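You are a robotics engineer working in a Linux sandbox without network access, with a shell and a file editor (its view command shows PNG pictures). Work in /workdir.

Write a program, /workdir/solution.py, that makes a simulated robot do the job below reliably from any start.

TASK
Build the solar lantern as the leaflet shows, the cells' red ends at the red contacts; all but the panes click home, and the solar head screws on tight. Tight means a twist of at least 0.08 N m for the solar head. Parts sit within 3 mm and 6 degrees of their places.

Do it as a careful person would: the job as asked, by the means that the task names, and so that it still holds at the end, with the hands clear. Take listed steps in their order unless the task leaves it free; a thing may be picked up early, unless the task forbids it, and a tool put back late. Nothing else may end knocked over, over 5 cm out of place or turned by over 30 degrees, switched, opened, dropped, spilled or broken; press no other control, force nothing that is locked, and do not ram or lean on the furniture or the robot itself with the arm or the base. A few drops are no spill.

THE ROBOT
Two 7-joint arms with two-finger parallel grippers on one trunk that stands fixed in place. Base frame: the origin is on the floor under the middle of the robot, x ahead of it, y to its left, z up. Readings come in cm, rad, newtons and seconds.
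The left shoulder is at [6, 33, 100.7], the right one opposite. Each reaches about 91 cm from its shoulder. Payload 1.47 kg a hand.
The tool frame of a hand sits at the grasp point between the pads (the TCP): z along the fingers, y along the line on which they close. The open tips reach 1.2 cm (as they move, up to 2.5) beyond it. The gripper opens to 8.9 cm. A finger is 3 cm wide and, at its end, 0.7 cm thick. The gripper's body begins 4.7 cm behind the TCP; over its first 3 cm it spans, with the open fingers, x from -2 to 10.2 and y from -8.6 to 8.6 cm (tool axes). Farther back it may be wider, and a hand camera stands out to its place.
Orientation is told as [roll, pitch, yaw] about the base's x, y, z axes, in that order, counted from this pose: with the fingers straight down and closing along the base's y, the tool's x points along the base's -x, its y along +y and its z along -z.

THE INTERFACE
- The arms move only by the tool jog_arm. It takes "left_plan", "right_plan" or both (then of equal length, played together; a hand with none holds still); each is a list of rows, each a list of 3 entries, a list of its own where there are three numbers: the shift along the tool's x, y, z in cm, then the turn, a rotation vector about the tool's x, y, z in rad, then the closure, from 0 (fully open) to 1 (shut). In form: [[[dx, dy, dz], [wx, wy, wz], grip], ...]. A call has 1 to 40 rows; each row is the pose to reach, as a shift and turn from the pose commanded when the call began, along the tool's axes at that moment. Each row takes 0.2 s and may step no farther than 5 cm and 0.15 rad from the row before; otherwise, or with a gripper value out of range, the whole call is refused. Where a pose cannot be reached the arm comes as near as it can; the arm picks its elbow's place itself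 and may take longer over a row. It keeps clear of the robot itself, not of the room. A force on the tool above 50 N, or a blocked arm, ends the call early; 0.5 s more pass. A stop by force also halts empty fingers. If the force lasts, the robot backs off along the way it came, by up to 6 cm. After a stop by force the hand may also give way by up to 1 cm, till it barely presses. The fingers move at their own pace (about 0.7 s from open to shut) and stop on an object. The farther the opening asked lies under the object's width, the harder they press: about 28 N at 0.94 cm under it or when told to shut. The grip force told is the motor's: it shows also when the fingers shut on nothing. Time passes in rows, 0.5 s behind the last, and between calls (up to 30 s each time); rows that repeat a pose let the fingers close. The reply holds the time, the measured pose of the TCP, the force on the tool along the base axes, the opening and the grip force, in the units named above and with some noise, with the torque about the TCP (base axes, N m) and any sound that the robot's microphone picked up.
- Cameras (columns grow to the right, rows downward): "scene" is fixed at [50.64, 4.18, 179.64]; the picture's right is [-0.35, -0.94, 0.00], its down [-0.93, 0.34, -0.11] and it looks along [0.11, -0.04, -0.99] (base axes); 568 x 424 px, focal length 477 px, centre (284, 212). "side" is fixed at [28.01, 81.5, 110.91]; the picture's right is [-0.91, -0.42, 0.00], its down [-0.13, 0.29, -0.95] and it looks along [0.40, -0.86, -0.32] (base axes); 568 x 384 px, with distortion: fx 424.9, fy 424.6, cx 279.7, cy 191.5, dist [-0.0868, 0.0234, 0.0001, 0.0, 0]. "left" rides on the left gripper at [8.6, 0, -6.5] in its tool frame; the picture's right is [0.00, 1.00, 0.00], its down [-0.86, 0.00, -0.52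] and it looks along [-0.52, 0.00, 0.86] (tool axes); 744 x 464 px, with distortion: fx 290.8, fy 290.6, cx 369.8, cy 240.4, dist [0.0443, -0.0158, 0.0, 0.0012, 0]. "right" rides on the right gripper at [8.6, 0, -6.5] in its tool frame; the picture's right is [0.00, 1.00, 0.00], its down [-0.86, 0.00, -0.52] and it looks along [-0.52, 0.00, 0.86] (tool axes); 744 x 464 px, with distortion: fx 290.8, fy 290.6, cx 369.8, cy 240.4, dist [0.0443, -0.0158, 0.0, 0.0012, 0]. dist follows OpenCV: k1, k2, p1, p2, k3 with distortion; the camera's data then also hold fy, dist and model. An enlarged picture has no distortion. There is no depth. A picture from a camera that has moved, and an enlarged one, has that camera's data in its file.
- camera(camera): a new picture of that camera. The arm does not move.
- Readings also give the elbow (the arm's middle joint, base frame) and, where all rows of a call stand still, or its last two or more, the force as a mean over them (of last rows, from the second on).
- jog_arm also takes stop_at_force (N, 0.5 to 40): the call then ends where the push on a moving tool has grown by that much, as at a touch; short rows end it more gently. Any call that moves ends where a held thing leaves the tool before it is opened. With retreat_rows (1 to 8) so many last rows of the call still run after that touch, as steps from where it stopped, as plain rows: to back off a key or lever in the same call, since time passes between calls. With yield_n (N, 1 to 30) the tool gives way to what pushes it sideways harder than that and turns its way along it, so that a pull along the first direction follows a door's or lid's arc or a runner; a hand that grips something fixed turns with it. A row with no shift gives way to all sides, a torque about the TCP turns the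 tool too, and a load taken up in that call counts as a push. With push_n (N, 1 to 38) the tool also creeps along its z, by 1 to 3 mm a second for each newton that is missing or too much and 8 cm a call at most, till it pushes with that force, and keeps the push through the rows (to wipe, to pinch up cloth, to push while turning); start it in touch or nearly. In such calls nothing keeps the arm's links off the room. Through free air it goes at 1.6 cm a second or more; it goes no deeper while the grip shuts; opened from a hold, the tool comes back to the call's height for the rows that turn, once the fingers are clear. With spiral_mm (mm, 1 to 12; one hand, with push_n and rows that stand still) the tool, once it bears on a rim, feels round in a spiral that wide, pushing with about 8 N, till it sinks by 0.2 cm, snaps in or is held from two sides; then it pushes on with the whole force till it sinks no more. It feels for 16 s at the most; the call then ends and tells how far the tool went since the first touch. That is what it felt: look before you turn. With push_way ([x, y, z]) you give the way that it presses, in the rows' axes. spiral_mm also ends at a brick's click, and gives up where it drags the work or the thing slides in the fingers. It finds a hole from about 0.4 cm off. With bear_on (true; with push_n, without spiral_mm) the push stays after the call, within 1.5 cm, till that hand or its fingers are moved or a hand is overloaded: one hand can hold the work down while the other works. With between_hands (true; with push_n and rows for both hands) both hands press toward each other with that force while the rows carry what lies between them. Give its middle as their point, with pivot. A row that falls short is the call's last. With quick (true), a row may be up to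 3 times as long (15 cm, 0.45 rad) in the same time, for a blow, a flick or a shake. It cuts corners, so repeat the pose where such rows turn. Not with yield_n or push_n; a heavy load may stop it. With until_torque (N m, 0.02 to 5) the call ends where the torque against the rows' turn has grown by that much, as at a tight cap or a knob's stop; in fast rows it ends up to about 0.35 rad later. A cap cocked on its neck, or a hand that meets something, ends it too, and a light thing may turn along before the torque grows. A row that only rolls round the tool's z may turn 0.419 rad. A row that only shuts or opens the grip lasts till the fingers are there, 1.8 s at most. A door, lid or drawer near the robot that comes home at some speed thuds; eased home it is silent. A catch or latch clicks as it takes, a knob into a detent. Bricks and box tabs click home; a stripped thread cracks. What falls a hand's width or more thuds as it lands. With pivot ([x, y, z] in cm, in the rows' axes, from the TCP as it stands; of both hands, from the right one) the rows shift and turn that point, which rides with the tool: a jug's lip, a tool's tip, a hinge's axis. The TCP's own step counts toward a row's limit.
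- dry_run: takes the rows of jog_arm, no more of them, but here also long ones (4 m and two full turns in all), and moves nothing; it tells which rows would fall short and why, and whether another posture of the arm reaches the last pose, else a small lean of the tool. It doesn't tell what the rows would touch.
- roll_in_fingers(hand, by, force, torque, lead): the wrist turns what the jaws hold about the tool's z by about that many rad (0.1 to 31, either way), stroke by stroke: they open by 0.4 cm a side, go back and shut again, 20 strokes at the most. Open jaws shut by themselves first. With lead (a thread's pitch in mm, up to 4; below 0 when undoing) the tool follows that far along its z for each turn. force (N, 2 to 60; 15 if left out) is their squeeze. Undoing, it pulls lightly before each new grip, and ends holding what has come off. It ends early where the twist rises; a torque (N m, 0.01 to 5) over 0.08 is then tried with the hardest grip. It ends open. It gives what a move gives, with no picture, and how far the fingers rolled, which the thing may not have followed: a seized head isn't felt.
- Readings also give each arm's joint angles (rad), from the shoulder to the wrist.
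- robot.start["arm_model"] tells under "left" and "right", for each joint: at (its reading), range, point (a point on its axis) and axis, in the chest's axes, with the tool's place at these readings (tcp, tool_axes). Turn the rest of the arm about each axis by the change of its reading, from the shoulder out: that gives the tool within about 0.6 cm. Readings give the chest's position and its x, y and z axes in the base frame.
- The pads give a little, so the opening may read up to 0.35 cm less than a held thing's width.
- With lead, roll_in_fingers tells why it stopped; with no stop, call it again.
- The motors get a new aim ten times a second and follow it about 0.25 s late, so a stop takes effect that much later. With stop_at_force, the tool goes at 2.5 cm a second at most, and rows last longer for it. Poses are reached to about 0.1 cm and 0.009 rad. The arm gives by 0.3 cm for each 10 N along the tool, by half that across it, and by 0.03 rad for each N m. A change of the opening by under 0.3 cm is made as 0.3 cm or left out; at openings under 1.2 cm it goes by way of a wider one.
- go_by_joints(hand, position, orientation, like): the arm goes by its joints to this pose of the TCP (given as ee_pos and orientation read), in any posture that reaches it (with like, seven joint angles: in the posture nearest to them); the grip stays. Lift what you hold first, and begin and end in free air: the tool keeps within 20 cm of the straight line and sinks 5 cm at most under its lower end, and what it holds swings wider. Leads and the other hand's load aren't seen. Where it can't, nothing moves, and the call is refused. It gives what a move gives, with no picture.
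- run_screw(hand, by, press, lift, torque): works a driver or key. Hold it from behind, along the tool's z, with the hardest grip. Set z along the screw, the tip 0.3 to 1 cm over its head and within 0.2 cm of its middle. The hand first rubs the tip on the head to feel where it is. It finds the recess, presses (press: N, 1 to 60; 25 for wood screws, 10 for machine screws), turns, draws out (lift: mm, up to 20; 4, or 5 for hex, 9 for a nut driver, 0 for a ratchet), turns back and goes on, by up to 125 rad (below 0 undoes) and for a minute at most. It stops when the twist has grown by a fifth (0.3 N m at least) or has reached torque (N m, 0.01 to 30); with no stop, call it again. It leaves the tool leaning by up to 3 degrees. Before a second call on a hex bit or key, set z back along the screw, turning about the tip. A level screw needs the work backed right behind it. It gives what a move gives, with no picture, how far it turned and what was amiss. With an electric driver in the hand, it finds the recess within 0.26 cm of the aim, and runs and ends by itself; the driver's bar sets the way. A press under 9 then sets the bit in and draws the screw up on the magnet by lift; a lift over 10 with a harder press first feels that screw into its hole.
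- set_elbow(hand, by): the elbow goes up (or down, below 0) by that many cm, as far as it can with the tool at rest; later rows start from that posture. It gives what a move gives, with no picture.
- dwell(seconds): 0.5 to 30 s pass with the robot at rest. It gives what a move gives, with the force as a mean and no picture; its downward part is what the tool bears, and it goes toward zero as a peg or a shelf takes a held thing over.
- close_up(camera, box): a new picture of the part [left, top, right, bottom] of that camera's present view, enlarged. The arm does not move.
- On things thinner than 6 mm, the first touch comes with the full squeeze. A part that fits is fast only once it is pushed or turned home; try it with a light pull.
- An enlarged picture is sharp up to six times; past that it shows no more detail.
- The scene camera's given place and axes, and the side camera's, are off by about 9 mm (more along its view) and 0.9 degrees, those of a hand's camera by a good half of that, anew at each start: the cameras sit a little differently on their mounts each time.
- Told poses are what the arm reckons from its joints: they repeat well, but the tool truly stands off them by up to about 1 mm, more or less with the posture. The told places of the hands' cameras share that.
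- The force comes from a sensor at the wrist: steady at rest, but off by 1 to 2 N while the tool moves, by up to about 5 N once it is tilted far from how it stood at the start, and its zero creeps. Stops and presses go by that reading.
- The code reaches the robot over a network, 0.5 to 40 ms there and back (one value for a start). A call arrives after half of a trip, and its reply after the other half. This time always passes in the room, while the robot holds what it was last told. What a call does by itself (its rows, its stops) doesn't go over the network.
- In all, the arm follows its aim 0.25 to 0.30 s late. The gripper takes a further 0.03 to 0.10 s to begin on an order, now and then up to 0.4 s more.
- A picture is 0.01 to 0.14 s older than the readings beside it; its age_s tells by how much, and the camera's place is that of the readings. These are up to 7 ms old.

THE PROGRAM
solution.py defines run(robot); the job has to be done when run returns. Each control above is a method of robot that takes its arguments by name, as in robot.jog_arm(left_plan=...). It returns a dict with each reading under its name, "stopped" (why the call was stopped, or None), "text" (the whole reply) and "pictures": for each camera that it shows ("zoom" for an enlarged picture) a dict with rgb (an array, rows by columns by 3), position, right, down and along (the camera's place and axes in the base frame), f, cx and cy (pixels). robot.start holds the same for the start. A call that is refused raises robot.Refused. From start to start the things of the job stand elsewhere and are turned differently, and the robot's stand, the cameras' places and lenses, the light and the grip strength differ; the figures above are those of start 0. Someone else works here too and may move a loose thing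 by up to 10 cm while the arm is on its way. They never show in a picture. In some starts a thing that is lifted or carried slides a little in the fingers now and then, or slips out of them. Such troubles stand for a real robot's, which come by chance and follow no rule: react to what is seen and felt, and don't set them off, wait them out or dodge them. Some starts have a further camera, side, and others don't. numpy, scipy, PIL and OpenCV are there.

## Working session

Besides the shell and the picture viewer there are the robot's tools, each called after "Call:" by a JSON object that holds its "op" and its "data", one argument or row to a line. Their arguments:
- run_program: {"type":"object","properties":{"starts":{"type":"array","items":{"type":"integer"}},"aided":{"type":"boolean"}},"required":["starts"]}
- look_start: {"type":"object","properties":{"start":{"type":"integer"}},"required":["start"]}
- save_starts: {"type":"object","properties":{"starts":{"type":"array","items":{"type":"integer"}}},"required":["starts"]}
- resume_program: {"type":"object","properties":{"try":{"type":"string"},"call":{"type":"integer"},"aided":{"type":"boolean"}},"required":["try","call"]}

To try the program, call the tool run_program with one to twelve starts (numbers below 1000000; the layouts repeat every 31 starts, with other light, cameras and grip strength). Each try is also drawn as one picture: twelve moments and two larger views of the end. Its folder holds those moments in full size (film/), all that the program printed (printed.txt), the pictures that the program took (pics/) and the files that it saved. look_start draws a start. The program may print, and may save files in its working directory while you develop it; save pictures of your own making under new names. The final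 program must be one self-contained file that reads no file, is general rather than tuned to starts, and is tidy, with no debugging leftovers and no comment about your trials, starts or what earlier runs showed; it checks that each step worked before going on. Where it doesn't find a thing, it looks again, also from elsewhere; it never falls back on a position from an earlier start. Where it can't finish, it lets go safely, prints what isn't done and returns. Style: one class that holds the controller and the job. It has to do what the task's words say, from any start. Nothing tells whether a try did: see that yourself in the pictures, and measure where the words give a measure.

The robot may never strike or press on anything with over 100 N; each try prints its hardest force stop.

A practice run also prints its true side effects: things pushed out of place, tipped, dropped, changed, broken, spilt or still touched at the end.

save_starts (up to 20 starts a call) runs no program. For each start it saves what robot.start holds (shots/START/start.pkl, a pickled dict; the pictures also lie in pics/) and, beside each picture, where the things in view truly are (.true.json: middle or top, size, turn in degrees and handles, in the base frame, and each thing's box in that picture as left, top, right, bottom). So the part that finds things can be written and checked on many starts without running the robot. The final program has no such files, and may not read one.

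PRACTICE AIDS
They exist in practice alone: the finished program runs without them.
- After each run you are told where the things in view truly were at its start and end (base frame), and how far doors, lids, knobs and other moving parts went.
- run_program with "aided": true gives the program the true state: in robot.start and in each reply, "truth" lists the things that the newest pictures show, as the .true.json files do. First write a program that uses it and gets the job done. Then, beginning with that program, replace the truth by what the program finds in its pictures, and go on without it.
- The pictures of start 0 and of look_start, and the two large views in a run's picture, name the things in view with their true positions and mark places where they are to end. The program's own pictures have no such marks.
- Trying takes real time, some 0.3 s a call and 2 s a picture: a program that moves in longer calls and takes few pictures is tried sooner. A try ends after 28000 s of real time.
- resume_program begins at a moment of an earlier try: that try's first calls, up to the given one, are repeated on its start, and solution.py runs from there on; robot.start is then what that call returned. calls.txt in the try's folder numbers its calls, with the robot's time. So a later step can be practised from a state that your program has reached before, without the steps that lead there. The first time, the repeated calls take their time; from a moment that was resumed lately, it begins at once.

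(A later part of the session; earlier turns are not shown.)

```bash
cd /workdir && grep -v "^      \(cand\|any\)" runs/066_start247/log.txt | awk '/^    193 /{c=1} c' | grep -v "^      fit cell\|^  press" | cut -c1-165 | head -90
```

```text
    193 356s jog_ r [54.49 -2.92 78.88] F [-15.3  -9.3  35.9] w 1.4 g 28.1 j3 0.11 {'push_n': 36} 
    194 357s jog_ r [54.33 -2.99 79.13] F [ 0.4  0.2 -3.8] w 1.4 g 28.0 j3 0.12  
      fit base [47] [-0.   -0.13  0.13 -0.01  0.   -0.  ] 0.8
  align cell [ 2.47  0.08  0.02  0.01 -0.01  0.  ]
    196 359s jog_ r [54.36 -2.95 78.94] F [-0.3 -0.4 -0.4] w 1.4 g 28.3 j3 0.12 {'stop_at_force': 4} ['stopped in row 3 (right hand): touch']
  touch cell [0.08 0.04 0.15]
    197 361s jog_ r [54.38 -2.93 78.9 ] F [-10.2  -6.5  20.7] w 1.4 g 28.1 j3 0.12 {'push_n': 20} 
    198 362s jog_ r [54.4  -2.9  78.89] F [-14.5  -9.1  29.8] w 1.4 g 27.7 j3 0.12 {'push_n': 30} 
    199 364s jog_ r [54.43 -2.88 78.86] F [-15.3  -9.7  34.3] w 1.4 g 27.7 j3 0.12 {'push_n': 36} 
    200 365s jog_ r [54.39 -2.97 79.43] F [ 1.1  0.  -3.6] w 1.4 g 28.0 j3 0.13  
      fit base [48] [-0.01  0.03  0.1  -0.01  0.    0.  ] 0.75
  align cell [ 2.36  0.08 -0.02  0.   -0.01  0.  ]
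    202 368s jog_ r [54.38 -2.96 79.09] F [ 0.9  0.9 -1.3] w 1.4 g 27.6 j3 0.13 {'stop_at_force': 4} ['stopped in row 4 (right hand): touch']
  touch cell [0.05 0.07 0.11]
    203 369s jog_ r [54.41 -2.93 78.9 ] F [-9.8 -6.1 20.5] w 1.4 g 27.7 j3 0.12 {'push_n': 20} 
    204 371s jog_ r [54.44 -2.91 78.89] F [-13.9  -8.6  29.4] w 1.4 g 28.1 j3 0.12 {'push_n': 30} 
    205 373s jog_ r [54.46 -2.89 78.89] F [-15.2  -9.8  35.7] w 1.4 g 28.0 j3 0.12 {'push_n': 36} 
    206 374s jog_ r [54.37 -3.   79.49] F [ 0.9 -0.1 -3.4] w 1.4 g 27.6 j3 0.13  
      fit base [49] [ 0.02 -0.06  0.12 -0.01  0.01  0.01] 0.7
  align cell [ 2.47  0.09  0.02  0.01 -0.02  0.  ]
    208 376s jog_ r [54.39 -3.05 78.98] F [ 0.4  0.3 -3.2] w 1.4 g 28.0 j3 0.13 {'stop_at_force': 4} 
  touch cell [ 0.08 -0.01 -0.17]
    209 378s jog_ r [54.44 -3.02 78.92] F [-10.6  -6.5  20.4] w 1.4 g 28.4 j3 0.13 {'push_n': 20} 
    210 379s jog_ r [54.46 -2.99 78.91] F [-13.1  -8.   28.3] w 1.4 g 27.6 j3 0.13 {'push_n': 30} 
    211 381s jog_ r [54.49 -2.98 78.91] F [-16.3 -10.2  35.4] w 1.4 g 27.7 j3 0.13 {'push_n': 36} 
    212 383s jog_ r [54.42 -3.01 79.65] F [ 0.8  0.2 -3.7] w 1.4 g 28.1 j3 0.14  
  MISHAP 382.6 the cell does not go in
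    213 384s jog_ r [54.42 -3.07 82.79] F [ 0.7  0.3 -4.3] w 1.4 g 28.0 j3 0.14  
PICK cell right call 214 [54.36 -2.32 80.31] -> [59.    8.95 74.64] cost 4.83
    215 386s jog_ r [54.35 -3.08 84.64] F [ 0.7  0.  -4.6] w 1.4 g 27.8 j3 0.15  
    216 388s jog_ r [59.09  8.19 84.6 ] F [ 0.9  0.3 -4.2] w 1.4 g 27.7 j3 0.15  
    217 390s jog_ r [59.1   8.2  81.19] F [ 0.7  0.5 -1.2] w 1.4 g 27.4 j3 0.15 {'stop_at_force': 8} 
    219 392s jog_ r [59.12  8.21 81.08] F [ 0.8 -0.2 -0.1] w 1.4 g 28.1 j3 0.15 {'stop_at_force': 5} ['stopped in row 3 (right hand): touch']
  MISHAP 391.8 stopped in row 3 (right hand): the force on the tool changed by as much as was asked; the commanded pose now lies on the row's line, as far along as t
    220 393s jog_ r [59.05  8.18 84.06] F [ 0.6  0.2 -0.3] w 1.4 g 27.9 j3 0.16  
PICK cell right call 221 [59.02  8.98 81.62] -> [59.    8.95 74.64] cost 4.82
    222 395s jog_ r [59.06  8.18 84.59] F [ 0.7  0.3 -0.6] w 1.4 g 27.9 j3 0.16  
    223 396s jog_ r [59.07  8.19 84.55] F [ 0.6  0.2 -0.6] w 1.4 g 27.7 j3 0.16  
    224 398s jog_ r [59.02  8.11 81.08] F [ 0.8 -0.2 -0.3] w 1.4 g 27.7 j3 0.15 {'stop_at_force': 8} 
    226 399s jog_ r [59.04  8.14 81.05] F [0.9 0.3 0.1] w 1.4 g 28.0 j3 0.15 {'stop_at_force': 5} ['stopped in row 3 (right hand): touch']
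  MISHAP 399.2 stopped in row 3 (right hand): the force on the tool changed by as much as was asked; the commanded pose now lies on the row's line, as far along as t
    227 400s jog_ r [58.99  8.14 84.11] F [ 0.7  0.2 -0.6] w 1.4 g 27.7 j3 0.16  
PICK cell right call 228 [58.95  8.94 81.69] -> [59.    8.95 74.64] cost 4.82
    229 403s jog_ r [59.    8.1  84.55] F [ 0.7  0.2 -0.6] w 1.4 g 28.0 j3 0.16  
    230 404s jog_ r [59.01  8.11 84.54] F [ 0.8  0.2 -0.7] w 1.4 g 28.6 j3 0.16  
    231 406s jog_ r [59.02  8.21 81.07] F [0.9 0.4 0.1] w 1.4 g 27.5 j3 0.15 {'stop_at_force': 8} 
    233 407s jog_ r [59.08  8.23 81.06] F [0.5 0.  0.2] w 1.4 g 27.7 j3 0.16 {'stop_at_force': 5} ['stopped in row 3 (right hand): touch']
  MISHAP 407.0 stopped in row 3 (right hand): the force on the tool changed by as much as was asked; the commanded pose now lies on the row's line, as far along as t
    234 408s jog_ r [59.02  8.2  84.1 ] F [ 0.8  0.3 -0.5] w 1.4 g 28.4 j3 0.16  
PICK cell right call 235 [59.    9.   81.68] -> [59.    8.95 74.64] cost 4.82
    236 410s jog_ r [59.    8.16 84.56] F [ 0.4  0.3 -0.6] w 1.4 g 27.6 j3 0.16  
    237 411s jog_ r [59.13  8.14 84.52] F [ 0.5  0.5 -0.9] w 1.4 g 28.1 j3 0.17  
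    238 413s jog_ r [58.99  8.17 81.07] F [ 0.8  0.3 -0.2] w 1.4 g 28.1 j3 0.17 {'stop_at_force': 8} 
    240 415s jog_ r [59.02  8.22 81.06] F [ 0.6  0.  -0.3] w 1.4 g 27.5 j3 0.16 {'stop_at_force': 5} ['stopped in row 3 (right hand): touch']
  MISHAP 414.6 stopped in row 3 (right hand): the force on the tool changed by as much as was asked; the commanded pose now lies on the row's line, as far along as t
PICK cell right call 240 [58.95  8.99 78.66] -> [59.    8.95 74.64] cost 0.48
    241 416s jog_ r [58.97  8.17 84.58] F [ 0.8  0.3 -0.7] w 1.4 g 27.7 j3 0.17  
    242 417s jog_ r [58.97  8.18 84.56] F [ 1.   0.4 -0.7] w 1.4 g 28.5 j3 0.17  
    243 419s jog_ r [59.06  8.13 81.04] F [ 0.4  0.4 -0.1] w 1.4 g 27.8 j3 0.16 {'stop_at_force': 8} 
    245 420s jog_ r [59.09  8.12 81.04] F [0.7 0.4 0.1] w 1.4 g 28.0 j3 0.17 {'stop_at_force': 5} ['stopped in row 3 (right hand): touch']
    246 421s jog_ r [59.11  8.12 81.04] F [0.5 0.1 0.4] w 1.4 g 28.1 j3 0.17 {'stop_at_force': 6} ['stopped in row 3 (right hand): touch']
    247 422s jog_ r [59.11  8.12 81.03] F [ 0.8  0.5 -0.3] w 1.99 g 0.2 j3 0.17  
    248 424s jog_ r [59.1   8.12 85.13] F [ 0.9  0.6 -0.5] w 1.99 g 0.1 j3 0.17  
    249 426s go_b r [ 36.94 -34.02 113.  ] F [ 0.5  0.8 -0.5] w 1.99 g 0.0 j3 -0.01  
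```

```bash
cd /workdir && ls && wc -l src/*.py && cat final.sh && cat src/f_job.py
```

```text
__pycache__
dev
ev.sh
final.sh
final_v1.py
lg.sh
mk.sh
mont.py
pics
runs
shots
solution.py
src
src_v1
src_v2
src_v3
src_v4
start0
tab.py
view
   306 src/a_geom.py
   116 src/b_models.py
    95 src/b_robot.py
   272 src/b_search.py
   300 src/c_control.py
   322 src/d_see.py
   166 src/e_plan.py
   301 src/f_job.py
  1878 total
#!/bin/bash
cd /workdir
cat src/[a-y]_*.py | grep -v "^ *self\.note(" | python3 -c "
import sys
s=sys.stdin.read().replace('    def note(self, *a): pass\n\n','')
print(s+'\n\ndef run(robot):\n    LanternBuilder(robot).build()')" > solution.py
python3 -m py_compile solution.py; python3 -m pyflakes solution.py 2>/dev/null; wc solution.py; awk 'length>150' solution.py | wc -l

    # -------------------------------------------------------------- handling

    def outline(self, *things):
        return np.vstack([carry(thing.pose @ thing.kind.box, CUBE) for thing in things])

    def pick(self, plan):
        hand, thing, width = plan.hand, plan.thing, plan.hold.width
        if thing is self.load:
            return
        expected = thing.pose
        self.fingers(hand, width + plan.slack)
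        self.travel(hand, shift(z=HOVER) @ thing.pose @ plan.grip)
        subject = thing.home if thing.stowed and thing.kind is PANE else thing
        sway, height = 0.05 if subject.kind is POST else 0.002, 0.3 if thing.kind is CELL else 0.04
        spread = [0.3, 0.3, 0.1, 0.03, 0.03, 0.08] if thing.askew else [0.8, 0.8, height, sway, sway, 0.15]
        self.confirm(self.look(hand, self.outline(subject), 1.5), subject, spread)
        if np.linalg.norm((thing.pose - expected)[:3, 3]) > 1.2:
            raise Mishap(f'the {thing.kind.name} has been moved')
        goal = thing.pose @ plan.grip
        self.move(hand, shift(z=HOVER - 0.8) @ goal)
        if thing.kind is CELL and thing.pose[2, 3] > self.table + 0.95 or plan.hold.drop and not thing.askew:
            self.glide(hand, shift(z=0.5) @ goal, 0.5, stop_at_force=5)
            self.glide(hand, shift(z=-0.4) @ goal, 0.12, stop_at_force=2.5)
        else:
            self.glide(hand, goal, 0.5, stop_at_force=5)
        if self.tool(hand)[2, 3] > goal[2, 3] + (0.5 if thing.askew else 0.3):
            raise Mishap(f'the fingers met something over the {thing.kind.name}')
        self.fingers(hand, 0)
        hold = next((hold for hold in (plan.hold, *POST.pinches * (thing.kind is POST)) if self.pinches(hold.width)), None)
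        if hold is None:
            self.fingers(hand, max(width + plan.slack, self.opening(hand) + RELEASE))
            self.lost = thing
            raise Mishap(f'the {thing.kind.name} is not between the pads')
        missed = six_of(inverse(self.tool(hand)) @ goal) * (1, 0, 1, 0, 1, 0)
        missed[1] = np.median(self.pad_offsets[hand][-5:])
        self.load, thing.grip, thing.hold = thing, step(missed) @ inverse(plan.grip), hold
        thing.stowed = thing.askew = False
        gripped = self.opening(hand)
        self.rise(hand, plan.lift)
        self.check_grip(slipping=plan.hold is BY_FACES and self.opening(hand) < gripped - 0.02)

    def let_go(self, hand):
        thing = self.load
        self.update(thing, self.tool(hand) @ thing.grip)
        self.fingers(hand, max(thing.hold.width, self.opening(hand)) + RELEASE)
        self.load = None
        tips = bounds(self.tool(hand) @ hand_boxes(thing.hold.width))[0][:, 2].min()
        self.rise(hand, max(HOVER, self.outline(thing)[:, 2].max() + 1 - tips))

    def put_down(self):
        """Lowers the part straight down till it bears, and lets go of it."""
        hand = self.active
        self.glide(hand, shift(z=self.table + 1 - self.tool(hand)[2, 3]) @ self.tool(hand), 0.5, stop_at_force=6)
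        self.let_go(hand)

    def set_down(self, plan):
        hand, thing = plan.hand, plan.thing
        self.travel(hand, shift(z=HOVER) @ plan.target @ inverse(thing.grip))
        self.confirm_load([self.look_at_load()])
        goal = plan.target @ inverse(thing.grip)
        self.move(hand, shift(z=1.5) @ goal, 0.5, stop_at_force=5)
        self.glide(hand, shift(z=-0.4) @ goal, 0.2, stop_at_force=3)
        self.let_go(hand)
        self.update(thing, plan.target)
        self.confirm(self.look(hand, self.outline(thing), 1.5), thing, [0.8, 0.8, 0.1, 0.005, 0.005, 0.15])

    def align(self, hand, seat):
        """Brings the part right over its seat, by pictures that show both; gives the tool's pose with the part seated."""
        thing = self.load
        for _ in range(4):
            views = [self.look_at_load(self.base)]
            if not thing.hold.drop and self.shows_lantern(views[0]):
                self.confirm(views[0], self.base, NUDGED)
            self.confirm_load(views + (self.side_views(thing) if thing.kind is PANE else []))
            target = self.base.pose @ seat
            if not thing.kind.turns:
                target = target @ turn(z=heading(inverse(target) @ thing.pose))
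            goal = target @ inverse(thing.grip)
            error = six_of(inverse(shift(z=thing.kind.lead) @ target) @ thing.pose)
            self.note(f'align {thing.kind.name}', error)
            if np.linalg.norm((target - thing.pose)[:2, 3]) < 0.08 and np.linalg.norm(error[3:]) < 0.02:
                break
            self.move(hand, shift(z=thing.kind.lead) @ goal)
        return goal

    def downward(self, hand, force):
        """The options of a move that keeps up this force straight down."""
        return {'push_n': force, 'push_way': (-self.tool(hand)[2, :3]).tolist()}

    def press(self, hand, force, **options):
        return self.jog(hand, [np.zeros(6)] * 6, **self.downward(hand, force), **options)

    def wipe_out(self, thing):
        """Wipes a part that cannot be gripped into the open, if there is a way."""
        if found := self.wipe_plan(thing):
            hand, tool, way = found
            self.note('DRAG', thing.kind.name, hand, tool[:3, 3], lean(tool), way)
            self.fingers(hand, 0)
            self.travel(hand, shift(z=HOVER) @ tool)
            if self.glide(hand, shift(z=-1.2) @ tool, 0.2, stop_at_force=3):
                self.glide(hand, shift(*way) @ self.tool(hand), 0.4, **self.downward(hand, 4))
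                self.update(thing, shift(*way / 2) @ thing.pose)

    def lower(self, hand, goal, feel):
        """Lowers the part till it bears, feeling round for the way in if asked; tells whether it has entered its seat."""
        kind, drop = self.load.kind, self.load.hold.drop
        entered = 3.0 if kind is PANE else kind.snap + 0.25

        def height():
            return self.tool(hand)[2, 3] - goal[2, 3] - drop

        self.glide(hand, shift(z=-0.2 - height()) @ self.tool(hand), 0.3, stop_at_force=4)
        self.note(f'touch {kind.name}', (self.tool(hand) - goal)[:3, 3])
        self.check_grip()
        if kind is PANE and entered < height() < 8.8:
            self.glide(hand, shift(z=-0.2 - height()) @ self.tool(hand), 0.3, stop_at_force=10, yield_n=2)
            self.note(f'push {kind.name}', (self.tool(hand) - goal)[:3, 3])
        elif kind is not PANE and feel and height() > entered:
            self.press(hand, 8, spiral_mm=3)
            self.note(f'spiral {kind.name}', (self.tool(hand) - goal)[:3, 3])
        return height() < entered

    def click_home(self, hand):
        """Pushes the part home, ever harder till it has been heard to click; tells whether it did."""
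        for force in (20, 30, 36):
            self.press(hand, force)
            self.note('press', force, self.tool(hand)[:3, 3], self.heard)
            if 'snap' in self.heard:
                return True
        return False

    def roll(self, hand, angle, **options):
        """Turns the head in the fingers; gives how far they rolled, and whether the twist rose to the torque asked for."""
        text = self.call('roll_in_fingers', hand=hand, by=angle, lead=math.copysign(4, angle), force=30, **options)['text']
        self.closure[hand] = 1 - self.opening(hand) / WIDEST
        return sum(map(float, re.findall(r'rolled: (-?[\d.]+)', text))), 'rose to the torque' in text

    def screw_tight(self, hand):
        """Turns the head on till the twist is well over what counts as tight; takes it off again if it binds within its first turn."""
        rolled, tight = self.roll(hand, 14, torque=0.15)
        if tight and rolled > 2 * PI:
            return True
        self.roll(hand, -14)
        self.fingers(hand, 0)
        return False

    def insert(self, plan):
        hand, thing, kind = plan.hand, plan.thing, plan.thing.kind
        thing.aim = inverse(self.base.pose) @ plan.target
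        self.travel(hand, shift(z=kind.lead) @ plan.target @ inverse(thing.grip))
        for attempt, aside in enumerate((0, 0, 0.2, -0.2, 0.4, -0.4) if kind is PANE else (0, 0, 0, 0)):
            goal = self.align(hand, thing.aim @ shift(y=aside))
            if kind is HEAD and lean(goal) > 0.06:
                raise Mishap(f'the {kind.name} has tilted in the fingers')
            self.heard = ''
            if self.lower(hand, goal, kind is CELL or attempt > 0):
                if kind is PANE or (self.screw_tight(hand) if kind is HEAD else self.click_home(hand)):
                    break
            self.rise(hand, goal[2, 3] + kind.lead - self.tool(hand)[2, 3])
        else:
            raise Mishap(f'the {kind.name} does not go in')
        self.let_go(hand)
        self.check_seated(hand, thing)
        thing.seat = thing.aim

    def check_seated(self, hand, thing):
        """Looks how the lantern stands now, and whether a part that gave no click is all the way in."""
        thing.pose = self.base.pose @ thing.aim
        if lean(self.tool(hand)) > 1:
            self.gaze(hand, self.base.pose[:3, 3] + (0, 0, 7), 32, (PI, 2.2, -2.2, 1.2, -1.2))
        view = self.look(hand, self.outline(thing, self.base), 0.8)
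        lantern = self.fit(view, self.base, TURNED if thing.kind is HEAD else NUDGED)
        if lantern is not None:
            self.update(self.base, lantern)
        thing.pose = self.base.pose @ thing.aim
        if 'snap' not in self.heard:
            view = next(iter(self.side_views(thing)), view) if thing.kind is PANE else view
            play = 0.8 if thing.kind is HEAD else 0.002
            seen = self.fit(view, thing, [play, play, 1.0, 0.001, 0.001, 0.001])
            self.note(f'placed {thing.kind.name}', seen is not None and six_of(inverse(thing.pose) @ seen))
            if seen is None:
                self.lost = thing
                raise Mishap(f'the {thing.kind.name} is not in its seat')
            if (seen - thing.pose)[2, 3] > 0.3:
                thing.pose, thing.askew = seen, True
                raise Mishap(f'the {thing.kind.name} stands too high')

    # -------------------------------------------------------------- the job

    def lay_aside(self, thing, keep_clear=()):
        plan = self.detour(thing, keep_clear=keep_clear)
        if plan is None:
            raise Mishap(f'the {thing.kind.name} cannot be laid aside')
        self.pick(plan)
        self.set_down(plan)

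    def prepare_site(self):
        if self.load and self.load is not self.base:
            self.lay_aside(self.load)
        poses, in_the_way = self.building_site()
        for thing in in_the_way:
            self.lay_aside(thing, [poses[0] @ BASE.box])
        if poses:
            plan = self.plan(self.base, self.base.pose, poses, False)
            if plan is None:
                raise Mishap('the base is out of reach')
            self.pick(plan)
            self.set_down(plan)

    def right_head(self, head):
        """Lays a head that has fallen over back on its open side, by way of its rim: one grip tips it by a quarter turn at most."""
        for _ in range(3):
            if head.pose[2, 2] < 0.5 and (plan := self.detour(head) or self.onto_rim(head)):
                self.pick(plan)
                self.set_down(plan)

    def fit_part(self, kind, seats):
        """Builds in one part of a kind, on the farthest free seat that it can be taken to, by way of the table if need be.

        A part in the hand goes first, then one that has fallen on the lantern, then one that has left its fixture.
        """
        filled = [thing.seat for thing in self.lantern() if thing.kind is kind]
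        free = [seat for seat in seats if all(np.linalg.norm((seat - other)[:2, 3]) > 1 for other in filled)]
        free = [self.seats(kind, seat) for seat in sorted(free, key=lambda seat: -(self.base.pose @ seat)[0, 3])]
        loose = sorted((thing for thing in self.things if thing.kind is kind and thing.seat is None), key=lambda thing: -thing.pose[1, 3])
        loose = [self.load] if self.load else [thing for thing in loose if self.in_lantern(thing, thing.pose)] or loose
        if kind is HEAD:
            self.right_head(loose[0])
        for group in ([thing for thing in loose if thing.stowed == stowed] for stowed in (False, True)):
            plan = self.first_plan(group, free)
            if plan is None and group and (aside := self.detour(group[0], sum(free, []))):
                self.pick(aside)
                self.set_down(aside)
                plan = self.first_plan(group[:1], free)
            if plan:
                self.pick(plan)
                return self.insert(plan)
        if not self.load and (strays := [thing for thing in loose if not thing.stowed]):
            self.lost = strays[0]
            self.wipe_out(strays[0])
        raise Mishap(f'the {kind.name} lies so that it cannot be taken to its place')

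    def recover(self, attempt):
        """After a mishap: lifts the hand clear, sees whether it still holds its part, and finds what has gone astray."""
        if self.active and self.tool(self.active)[2, 3] < self.table + 25:
            self.snags.append(self.tool(self.active))
            self.rise(self.active, 3)
        if self.load:
            with contextlib.suppress(Mishap):
                self.confirm_load([self.look_at_load()])
        if self.lost:
            self.seek(self.lost)
            self.lost = None
        elif attempt > 1 and not self.unknown and not self.load:
            self.review()

    def persist(self, action, *arguments):
        """Does a step of the job, recovering from mishaps and beginning it anew a few times."""
        self.snags = []
        for attempt in range(ATTEMPTS):
            try:
                if attempt:
                    self.recover(attempt)
                return action(*arguments)
            except Mishap as mishap:
                self.note('MISHAP', self.reply['clock'], mishap)
                if attempt == ATTEMPTS - 1:
                    raise

    def note(self, *a): pass

    def withdraw(self):
        """Lays down what the hand still holds, and takes both hands clear."""
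        if self.load:
            with contextlib.suppress(Mishap):
                self.lay_aside(self.load)
        if self.load:
            self.put_down()
        for hand in HANDS:
            try:
                self.park(hand)
            except Mishap:
                self.glide(hand, shift(z=8) @ self.tool(hand))

    def build(self):
        """Does the whole job, or as much of it as can be done, and says what is left."""
        left = [kind for kind, seats in STEPS for _ in seats]
        try:
            self.persist(self.survey)
            self.persist(self.feel_table)
            self.persist(self.prepare_site)
            for kind, seats in STEPS:
                for _ in seats:
                    self.persist(self.fit_part, kind, seats)
                    left.remove(kind)
            print('The lantern is built.')
        except Exception as trouble:
            print(f'Stopped: {trouble}. Not built in: {", ".join(kind.name for kind in left)}.')
        with contextlib.suppress(Mishap):
            self.withdraw()
```

```bash
cd /workdir && cat src/e_plan.py src/b_robot.py
```

```text
    # -------------------------------------------------------------- planning

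    def snagged(self, pose):
        """Tells whether the present step has gone wrong twice with the tool at this pose or just over it."""
        return sum((np.abs(snag - pose)[:3] < np.c_[np.full((3, 3), 0.2), (1, 1, 3)]).all() for snag in self.snags) > 1

    def strain(self, hand, pose, rise, opening, obstacles):
        """How awkward it is to come straight down to a pose from that high; infinite where it is out of reach or blocked."""
        cost = 6 * lean(pose) ** 2 + 0.01 * abs(pose[1, 3] - self.shoulder(hand)[1])
        boxes = pose @ hand_boxes(opening)
        if bounds(boxes)[0][:, 2].min() < self.table - 0.2 or self.snagged(pose) or clearance(boxes, obstacles, 0.2) < 0.12:
            return math.inf
        for height in (0, rise):
            angles = self.posture(hand, shift(z=height) @ pose)
            gap = -1 if angles is None else clearance(self.body(hand, angles, opening)[1], obstacles)
            if gap < 0.12:
                return math.inf
            near_limits = np.maximum([0.9 - angles[3], 0.5 - angles[5], abs(angles[6]) - 2.6], 0).sum()
            cost += 0.6 * max(0, 1.2 - gap) + 2 * near_limits + 0.03 * angles[6] ** 2
        return cost

    def plan(self, thing, pose, targets, seated, known=None):
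        """The easiest hand and grip that take a thing from a pose to one of the targets: its seats, or places on the table.

        known keeps the strains that have been worked out for this thing in the present scene.
        """
        kind, members, best, known = thing.kind, self.carried_by(thing), None, {} if known is None else known
        passed = [other for other in self.lantern() if other.kind.name in PASSED.get(kind.name, ())]
        lift, under = (max(kind.lead, HOVER), passed) if self.in_lantern(thing, pose) else (HOVER, [thing.home] * (kind is CELL))
        around = {(hand, placing): self.obstacles(hand, members + (passed * seated if placing else under))
                  for hand in HANDS for placing in (False, True)}
        held = thing is self.load and pose is thing.pose

        def strain(hand, tool, rise, opening, placing):
            key = hand, (tool.round(1) + 0.0).tobytes(), rise, opening
            if key not in known:
                known[key] = self.strain(hand, tool, rise, min(opening, WIDEST), around[hand, placing])
            return known[key]

        def least_cost(choice):
            return choice[1].cost + 6 * lean(pose @ choice[0]) ** 2

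        choices = [(inverse(thing.grip), thing.hold)] if held else sorted(grips(kind, pose, self.table), key=least_cost)
        for (grip, hold), hand in itertools.product(choices, [self.active] if held else HANDS):
            bound = best.cost if best else math.inf
            if least_cost((grip, hold)) > bound:
                break
            lead, tilt, drop = (kind.lead, hold.tilt, hold.drop) if seated else (HOVER, 0.95, 0)
            options = [target for target in targets if lean(target @ grip) < tilt + 0.06]
            first, slack = min(((hold.cost + strain(hand, pose @ grip, lift, hold.width + slack, False) + 0.6 / slack, slack)
                                for slack in (1.4, 0.7) if options and not held), default=(0, 0))
            for target in options if first < bound else ():
                cost = first + strain(hand, shift(z=drop) @ target @ grip, lead - drop, hold.width + RELEASE, True) + 0.1 * (hand != self.active)
                if cost < (best.cost if best else math.inf):
                    best = SimpleNamespace(cost=cost, thing=thing, hand=hand, grip=grip, hold=hold, slack=slack, lift=lift, target=target)
        return best

    def first_plan(self, things, seats):
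        """A plan that takes one of the things straight to the first of the seats (lists of poses) for which there is one."""
        return next((plan for poses in seats for thing in things if (plan := self.plan(thing, thing.pose, poses, True))), None)

    def seats(self, kind, seat):
        """The poses, all alike to look at, in which a part fills its seat."""
        return [self.base.pose @ seat @ move for move in likenesses(kind, 1 if kind is CELL else 16)]

    def inland(self, points):
        """How far the points are from the table's front edge."""
        return (points[..., :2] - self.front[:2, 3]) @ self.front[:2, 0]

    def table_spots(self):
        """A grid of spots on the table, how far each is from the front edge, and how far from each shoulder."""
        spots = np.mgrid[30:80:1.0, -32:41:1.0].reshape(2, -1).T
        return spots, self.inland(spots), {hand: np.linalg.norm(spots - self.shoulder(hand)[:2], axis=1) for hand in HANDS}

    def building_site(self):
        """Poses for the base that both arms reach from above, and the small parts that lie in the way there."""
        small = [thing for thing in self.things if thing.kind in (COVER, CANDLE, HEAD) and thing.seat is None]
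        fixed = np.array(self.room + self.boxes([*small, *self.lantern()]))
        tall = [box for box in fixed if bounds(box)[1][2] > self.table + 8]
        spots, inland, reach = self.table_spots()
        away = np.linalg.norm(spots - self.base.pose[:2, 3], axis=1)
        awkward = np.maximum(reach['right'] - 60, 0) + np.maximum(reach['left'] - 65, 0)
        if awkward[away.argmin()] < 2:
            return [], []
        cost = (awkward + 0.03 * away + 0.25 * np.maximum(14 - inland, 0) + 0.25 * np.maximum(14 - distance_from(tall, spots), 0) +
                sum(1.5 * (distance_from([thing.pose @ thing.kind.box], spots) < 8.5) for thing in small))
        yaw = heading(self.base.pose)
        for k in np.argsort(np.where(inland > 8.5, cost, np.inf))[:600]:
            poses = [shift(*spots[k], self.table) @ turn(z=yaw - wrap(yaw, PI / 2) + n * PI / 2) for n in range(4)]
            outline = poses[0][None] @ BASE.box
            if clearance(outline, fixed) > 1.2:
                return poses, [thing for thing in small if clearance(outline, thing.pose[None] @ thing.kind.box) < 1.2]
        return [], []

    def free_places(self, thing, rest, keep_clear=()):
        """Lists of poses in which a thing may be laid aside to rest so, one list for each spot, the roomiest and handiest first."""
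        lie = resting(thing.kind, rest)
        radius = np.linalg.norm(carry(lie, thing.kind.model.corners)[:, :2], axis=1).max()
        boxes = [*self.room, *self.boxes([thing]), *keep_clear]
        spots, inland, reach = self.table_spots()
        gap = distance_from(boxes, spots) - radius
        tall = distance_from([box for box in boxes if bounds(box)[1][2] > self.table + 8], spots)
        cost = (0.03 * np.linalg.norm(spots - thing.pose[:2, 3], axis=1) + 0.5 * np.maximum(3 - gap, 0) + 0.2 * np.maximum(13 - tall, 0) +
                0.2 * np.maximum(radius + 4 - inland, 0) + 0.3 * np.maximum(np.minimum(*reach.values()) - 62, 0))
        cost[(gap < 0.8) | (inland < radius + 1.5)] = np.inf
        for _ in range(15):
            k = cost.argmin()
            if cost[k] == np.inf:
                return
            cost[np.linalg.norm(spots - spots[k], axis=1) < 4] = np.inf
            yield [shift(*spots[k], self.table) @ turn(z=n * PI / 4) @ lie for n in range(8)]

    def onto_rim(self, head):
        """A plan that stands the head on its rim, best so that it can be laid flat from there; None if there is none."""
        known, plans = {}, []
        for poses in itertools.islice(self.free_places(head, LYING), 6):
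            flat = [shift(*(poses[0] @ HEAD.box)[:2, 3], self.table) @ turn(z=n * PI / 4) for n in range(8)]
            for pose in poses:
                if plan := self.plan(head, head.pose, [pose @ turn(z=n * PI / 4) for n in range(8)], False, known):
                    onward = self.plan(head, plan.target, flat, False, known)
                    plan.cost += onward.cost if onward else 100
                    plans.append(plan)
        return min(plans, key=lambda plan: plan.cost, default=None)

    def detour(self, thing, seats=None, keep_clear=()):
        """A plan that lays a thing aside; with seats, so that it can go into one of them from there. None if there is none."""
        known = {}
        for poses in self.free_places(thing, UPRIGHT if thing is self.load and thing.hold is BY_FACES else thing.kind.rests[0], keep_clear):
            if seats is None and thing.kind is CANDLE:
                poses = [pose for pose in poses if pose[0, 2] < -0.5]
            plans = [plan for pose in poses if (plan := self.plan(thing, thing.pose, [pose], False, known))]
            for plan in plans if seats is not None else ():
                onward = self.plan(thing, plan.target, seats, True, known)
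                plan.cost += 3 * onward.cost if onward else math.inf
            if any(plan.cost < math.inf for plan in plans):
                return min(plans, key=lambda plan: plan.cost)
        return None

    def ways_out(self, thing):
        """The shifts along the table that bring a part into the open without running it into anything, the best first."""
        sunk = shift(z=self.table - self.outline(thing)[:, 2].min()) @ thing.pose @ thing.kind.box
        others, found = self.room + self.boxes([thing]), []
        for k, length in itertools.product(range(0, 8, 1 if thing.kind.turns else 4), (4, 8, 12, 16)):
            way = turn(z=heading(thing.pose, 2) + k * PI / 4)[:3, 0] * length
            gaps = np.array([[clearance(shift(*way * share) @ sunk[None], other[None]) for other in others] for share in np.linspace(0, 1, 17)])
            if (gaps > np.minimum(gaps[0], 0) - 0.3).all() and self.inland(carry(sunk, CUBE) + way).min() > 0.5:
                found.append((gaps[-1].min() - gaps[0].min() - 0.05 * length, way))
        return [way for gain, way in sorted(found, key=lambda each: -each[0]) if gain > 0]

    def wipe_plan(self, thing):
        """The hand, the pose from which its shut tips land behind a part or else on it, and the way out; None if there is none."""
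        bulk, around = thing.pose @ thing.kind.box, {hand: self.obstacles(hand, [thing]) for hand in HANDS}
        top = bulk[:3, 3] + max([*bulk[:3, :3].T, *-bulk[:3, :3].T], key=lambda half: unit(half)[2])
        tips = [turn(z=heading(thing.pose, 2) + k * PI / 4) @ DOWN @ turn(y=side * tilt) @ shift(side * aside, 0, -tip_depth(0))
                for k in range(8) for side in (1, -1) for tilt, aside in ((0, 0), (0.05, 1.2), (0.3, 1.6), (0.6, 1.6))]
        for way in self.ways_out(thing):
            behind = np.r_[(bulk[:3, 3] - unit(way) * (np.abs(unit(way) @ bulk[:3, :3]).sum() + 1.8))[:2], self.table]
            for spot in (behind, top) if self.inland(behind) > 0.3 else (top,):
                options = [(0, hand, shift(*spot) @ shift(z=0.4) @ tool) for hand in HANDS for tool in tips]
                for share in np.linspace(0, 1, 7):
                    options = [(total, hand, tool) for cost, hand, tool in options
                               if (total := cost + self.strain(hand, shift(*way * share) @ tool, HOVER, 0, around[hand])) < math.inf]
                if options:
                    return *min(options, key=lambda option: option[0])[1:], way
        return None


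# ------------------------------------------------------------------ the hand

HANDS = ('left', 'right')
OTHER = {'left': 'right', 'right': 'left'}
DOWN = np.diag([-1.0, 1.0, -1.0, 1.0])
MOUNT = shift(8.64, 0, -6.5) @ turn(y=-0.5434) @ turn(z=PI / 2)
PARK = {hand: shift(37, y, 113) @ turn(z=PI) @ DOWN for hand, y in zip(HANDS, (45, -34))}
WORKSPACE = ((28, -55), (98, 52))
TILTS = (0, 0.1, -0.1, 0.2, -0.2, 0.3, -0.3, 0.45, -0.45, 0.6, -0.6, 0.785, -0.785)
WIDEST = 8.88
HOVER = 4.0
RELEASE = 0.6
CARRYING_PACE = 1.8
ATTEMPTS = 8
NUDGED = (0.6, 0.6, 0.08, 0.003, 0.003, 0.06)
TURNED = (1.0, 1.0, 0.05, 0.002, 0.002, 0.45)


def rows_for(change, pace):
    """How many rows a shift and turn takes, at pace cm a row."""
    return max(np.linalg.norm(change[:3]) / pace, np.linalg.norm(change[3:]) / 0.1, 1e-6)


def eased(rows):
    """The shares of a way that so many rows reach, with half a step at either end."""
    count = math.ceil(rows)
    return np.r_[np.arange(count) + 0.5, count] / count


def tip_depth(opening):
    """How far the finger tips reach beyond the TCP."""
    return math.sqrt(5.5 ** 2 - (opening / 2 - 0.9) ** 2) - 2.955


def finger_solids(opening, margin):
    """The fingers as the hand's camera sees them."""
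    tip, inner = tip_depth(opening), opening / 2
    solids = []
    for side in (1, -1):
        solids += [box(1.6 + margin, 0.36 + margin / 2, tip - 4.0, tip + margin, 0, side * (inner + 0.36 + margin / 2)),
                   box(0.8 + margin, 0.35 + margin, tip - 4.0, tip - 0.8 + margin, 0, side * (inner + 1.05)),
                   box(1.5 + margin, 1.5 + margin, tip - 8.0, tip - 3.9 + margin, 0, side * (inner + 1.5))]
    return solids


@functools.lru_cache(64)
def hand_boxes(opening):
    """Boxes round the fingers, their links, the gripper's body, its camera and the last joint."""
    tip, inner = tip_depth(opening), opening / 2
    fingers = [cuboid((-half, half), (side * inner, side * (inner + thick)), (tip - far, tip - near)) for side in (1, -1)
               for half, thick, near, far in ((1.6, 0.72, 0, 4), (0.8, 1.4, 0.8, 4), (1.5, 2.4, 3.7, 5.2), (1.5, 3.5, 5.2, 6.4),
                                              (1.5, 4.4, 6.4, 10))]
    return np.array(fingers + [cuboid((-2.4, 2.9), (-5, 5), (-12, -4.6)), cuboid((-5.5, 0), (-3.5, 3.5), (-12, -8.2)),
                               cuboid((7, 10.8), (-1.5, 1.5), (-10, -6.2)), cuboid((2.9, 8), (-1, 1), (-14, -8.5)),
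                               cuboid((-4.7, 4.7), (-4.7, 6.2), (-30, -12))])


def limb(start, end, axis, sideways):
    """A box round a link of the arm, which reaches sideways along its joint's axis."""
    along = unit(end - start - axis * (axis @ (end - start)))
    frame = shift(*start)
    frame[:3, :3] = np.c_[along, axis, np.cross(along, axis)]
    return frame @ cuboid((-4.5, np.linalg.norm(end - start) + 4.5), (-sideways, 5), (-4.5, 4.5))


def tool_frame(point, closing, toward):
    """The pose at a point that closes along one direction and points as nearly as it can along another."""
    along, frame = unit(toward - closing * (closing @ toward)), shift(*point)
    frame[:3, :3] = np.c_[np.cross(closing, along), closing, along]
    return frame


def grips(kind, pose, table):
    """The tool's poses, in the part's frame, that hold a part which lies so; each with its pinch.

    Tilted fingers are set off to keep their lower corner from the table; for a head on its rim, the corner that will be lower once it lies flat.
    A pane that lies propped up may also be taken square to its face.
    """
    down = -pose[2, :3]
    offset = -1.6 if kind is HEAD and abs(pose[2, 2]) < 0.5 else 1.6
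    for hold in kind.pinches:
        for angle, tilt in itertools.product(hold.angles, TILTS[:1] if hold.drop else TILTS):
            closing = turn(z=angle)[:3, 1]
            slope = abs(closing @ down)
            room = carry(pose, hold.point)[2] - table - hold.floor - slope * (hold.width / 2 + 1.1) * (not hold.drop)
            room = room if kind in (POST, PANE, CANDLE) else min(room, hold.deep)
            if slope < 0.4 and room > 0.2:
                deep = min(hold.deep, room)
                share = min(1.0, room / (deep * math.cos(tilt) + 1.6 * abs(math.sin(tilt))))
                yield (tool_frame(hold.point, closing, down) @ turn(y=tilt) @
                       shift(offset * (1 - share) * np.sign(tilt), 0, share * deep - tip_depth(hold.width))), hold
            if hold.drop and 0.7 < abs(down[1]) < 0.998:
                yield tool_frame(hold.point, closing, down * (0, 1, 0)) @ shift(z=hold.deep - tip_depth(hold.width)), hold
```

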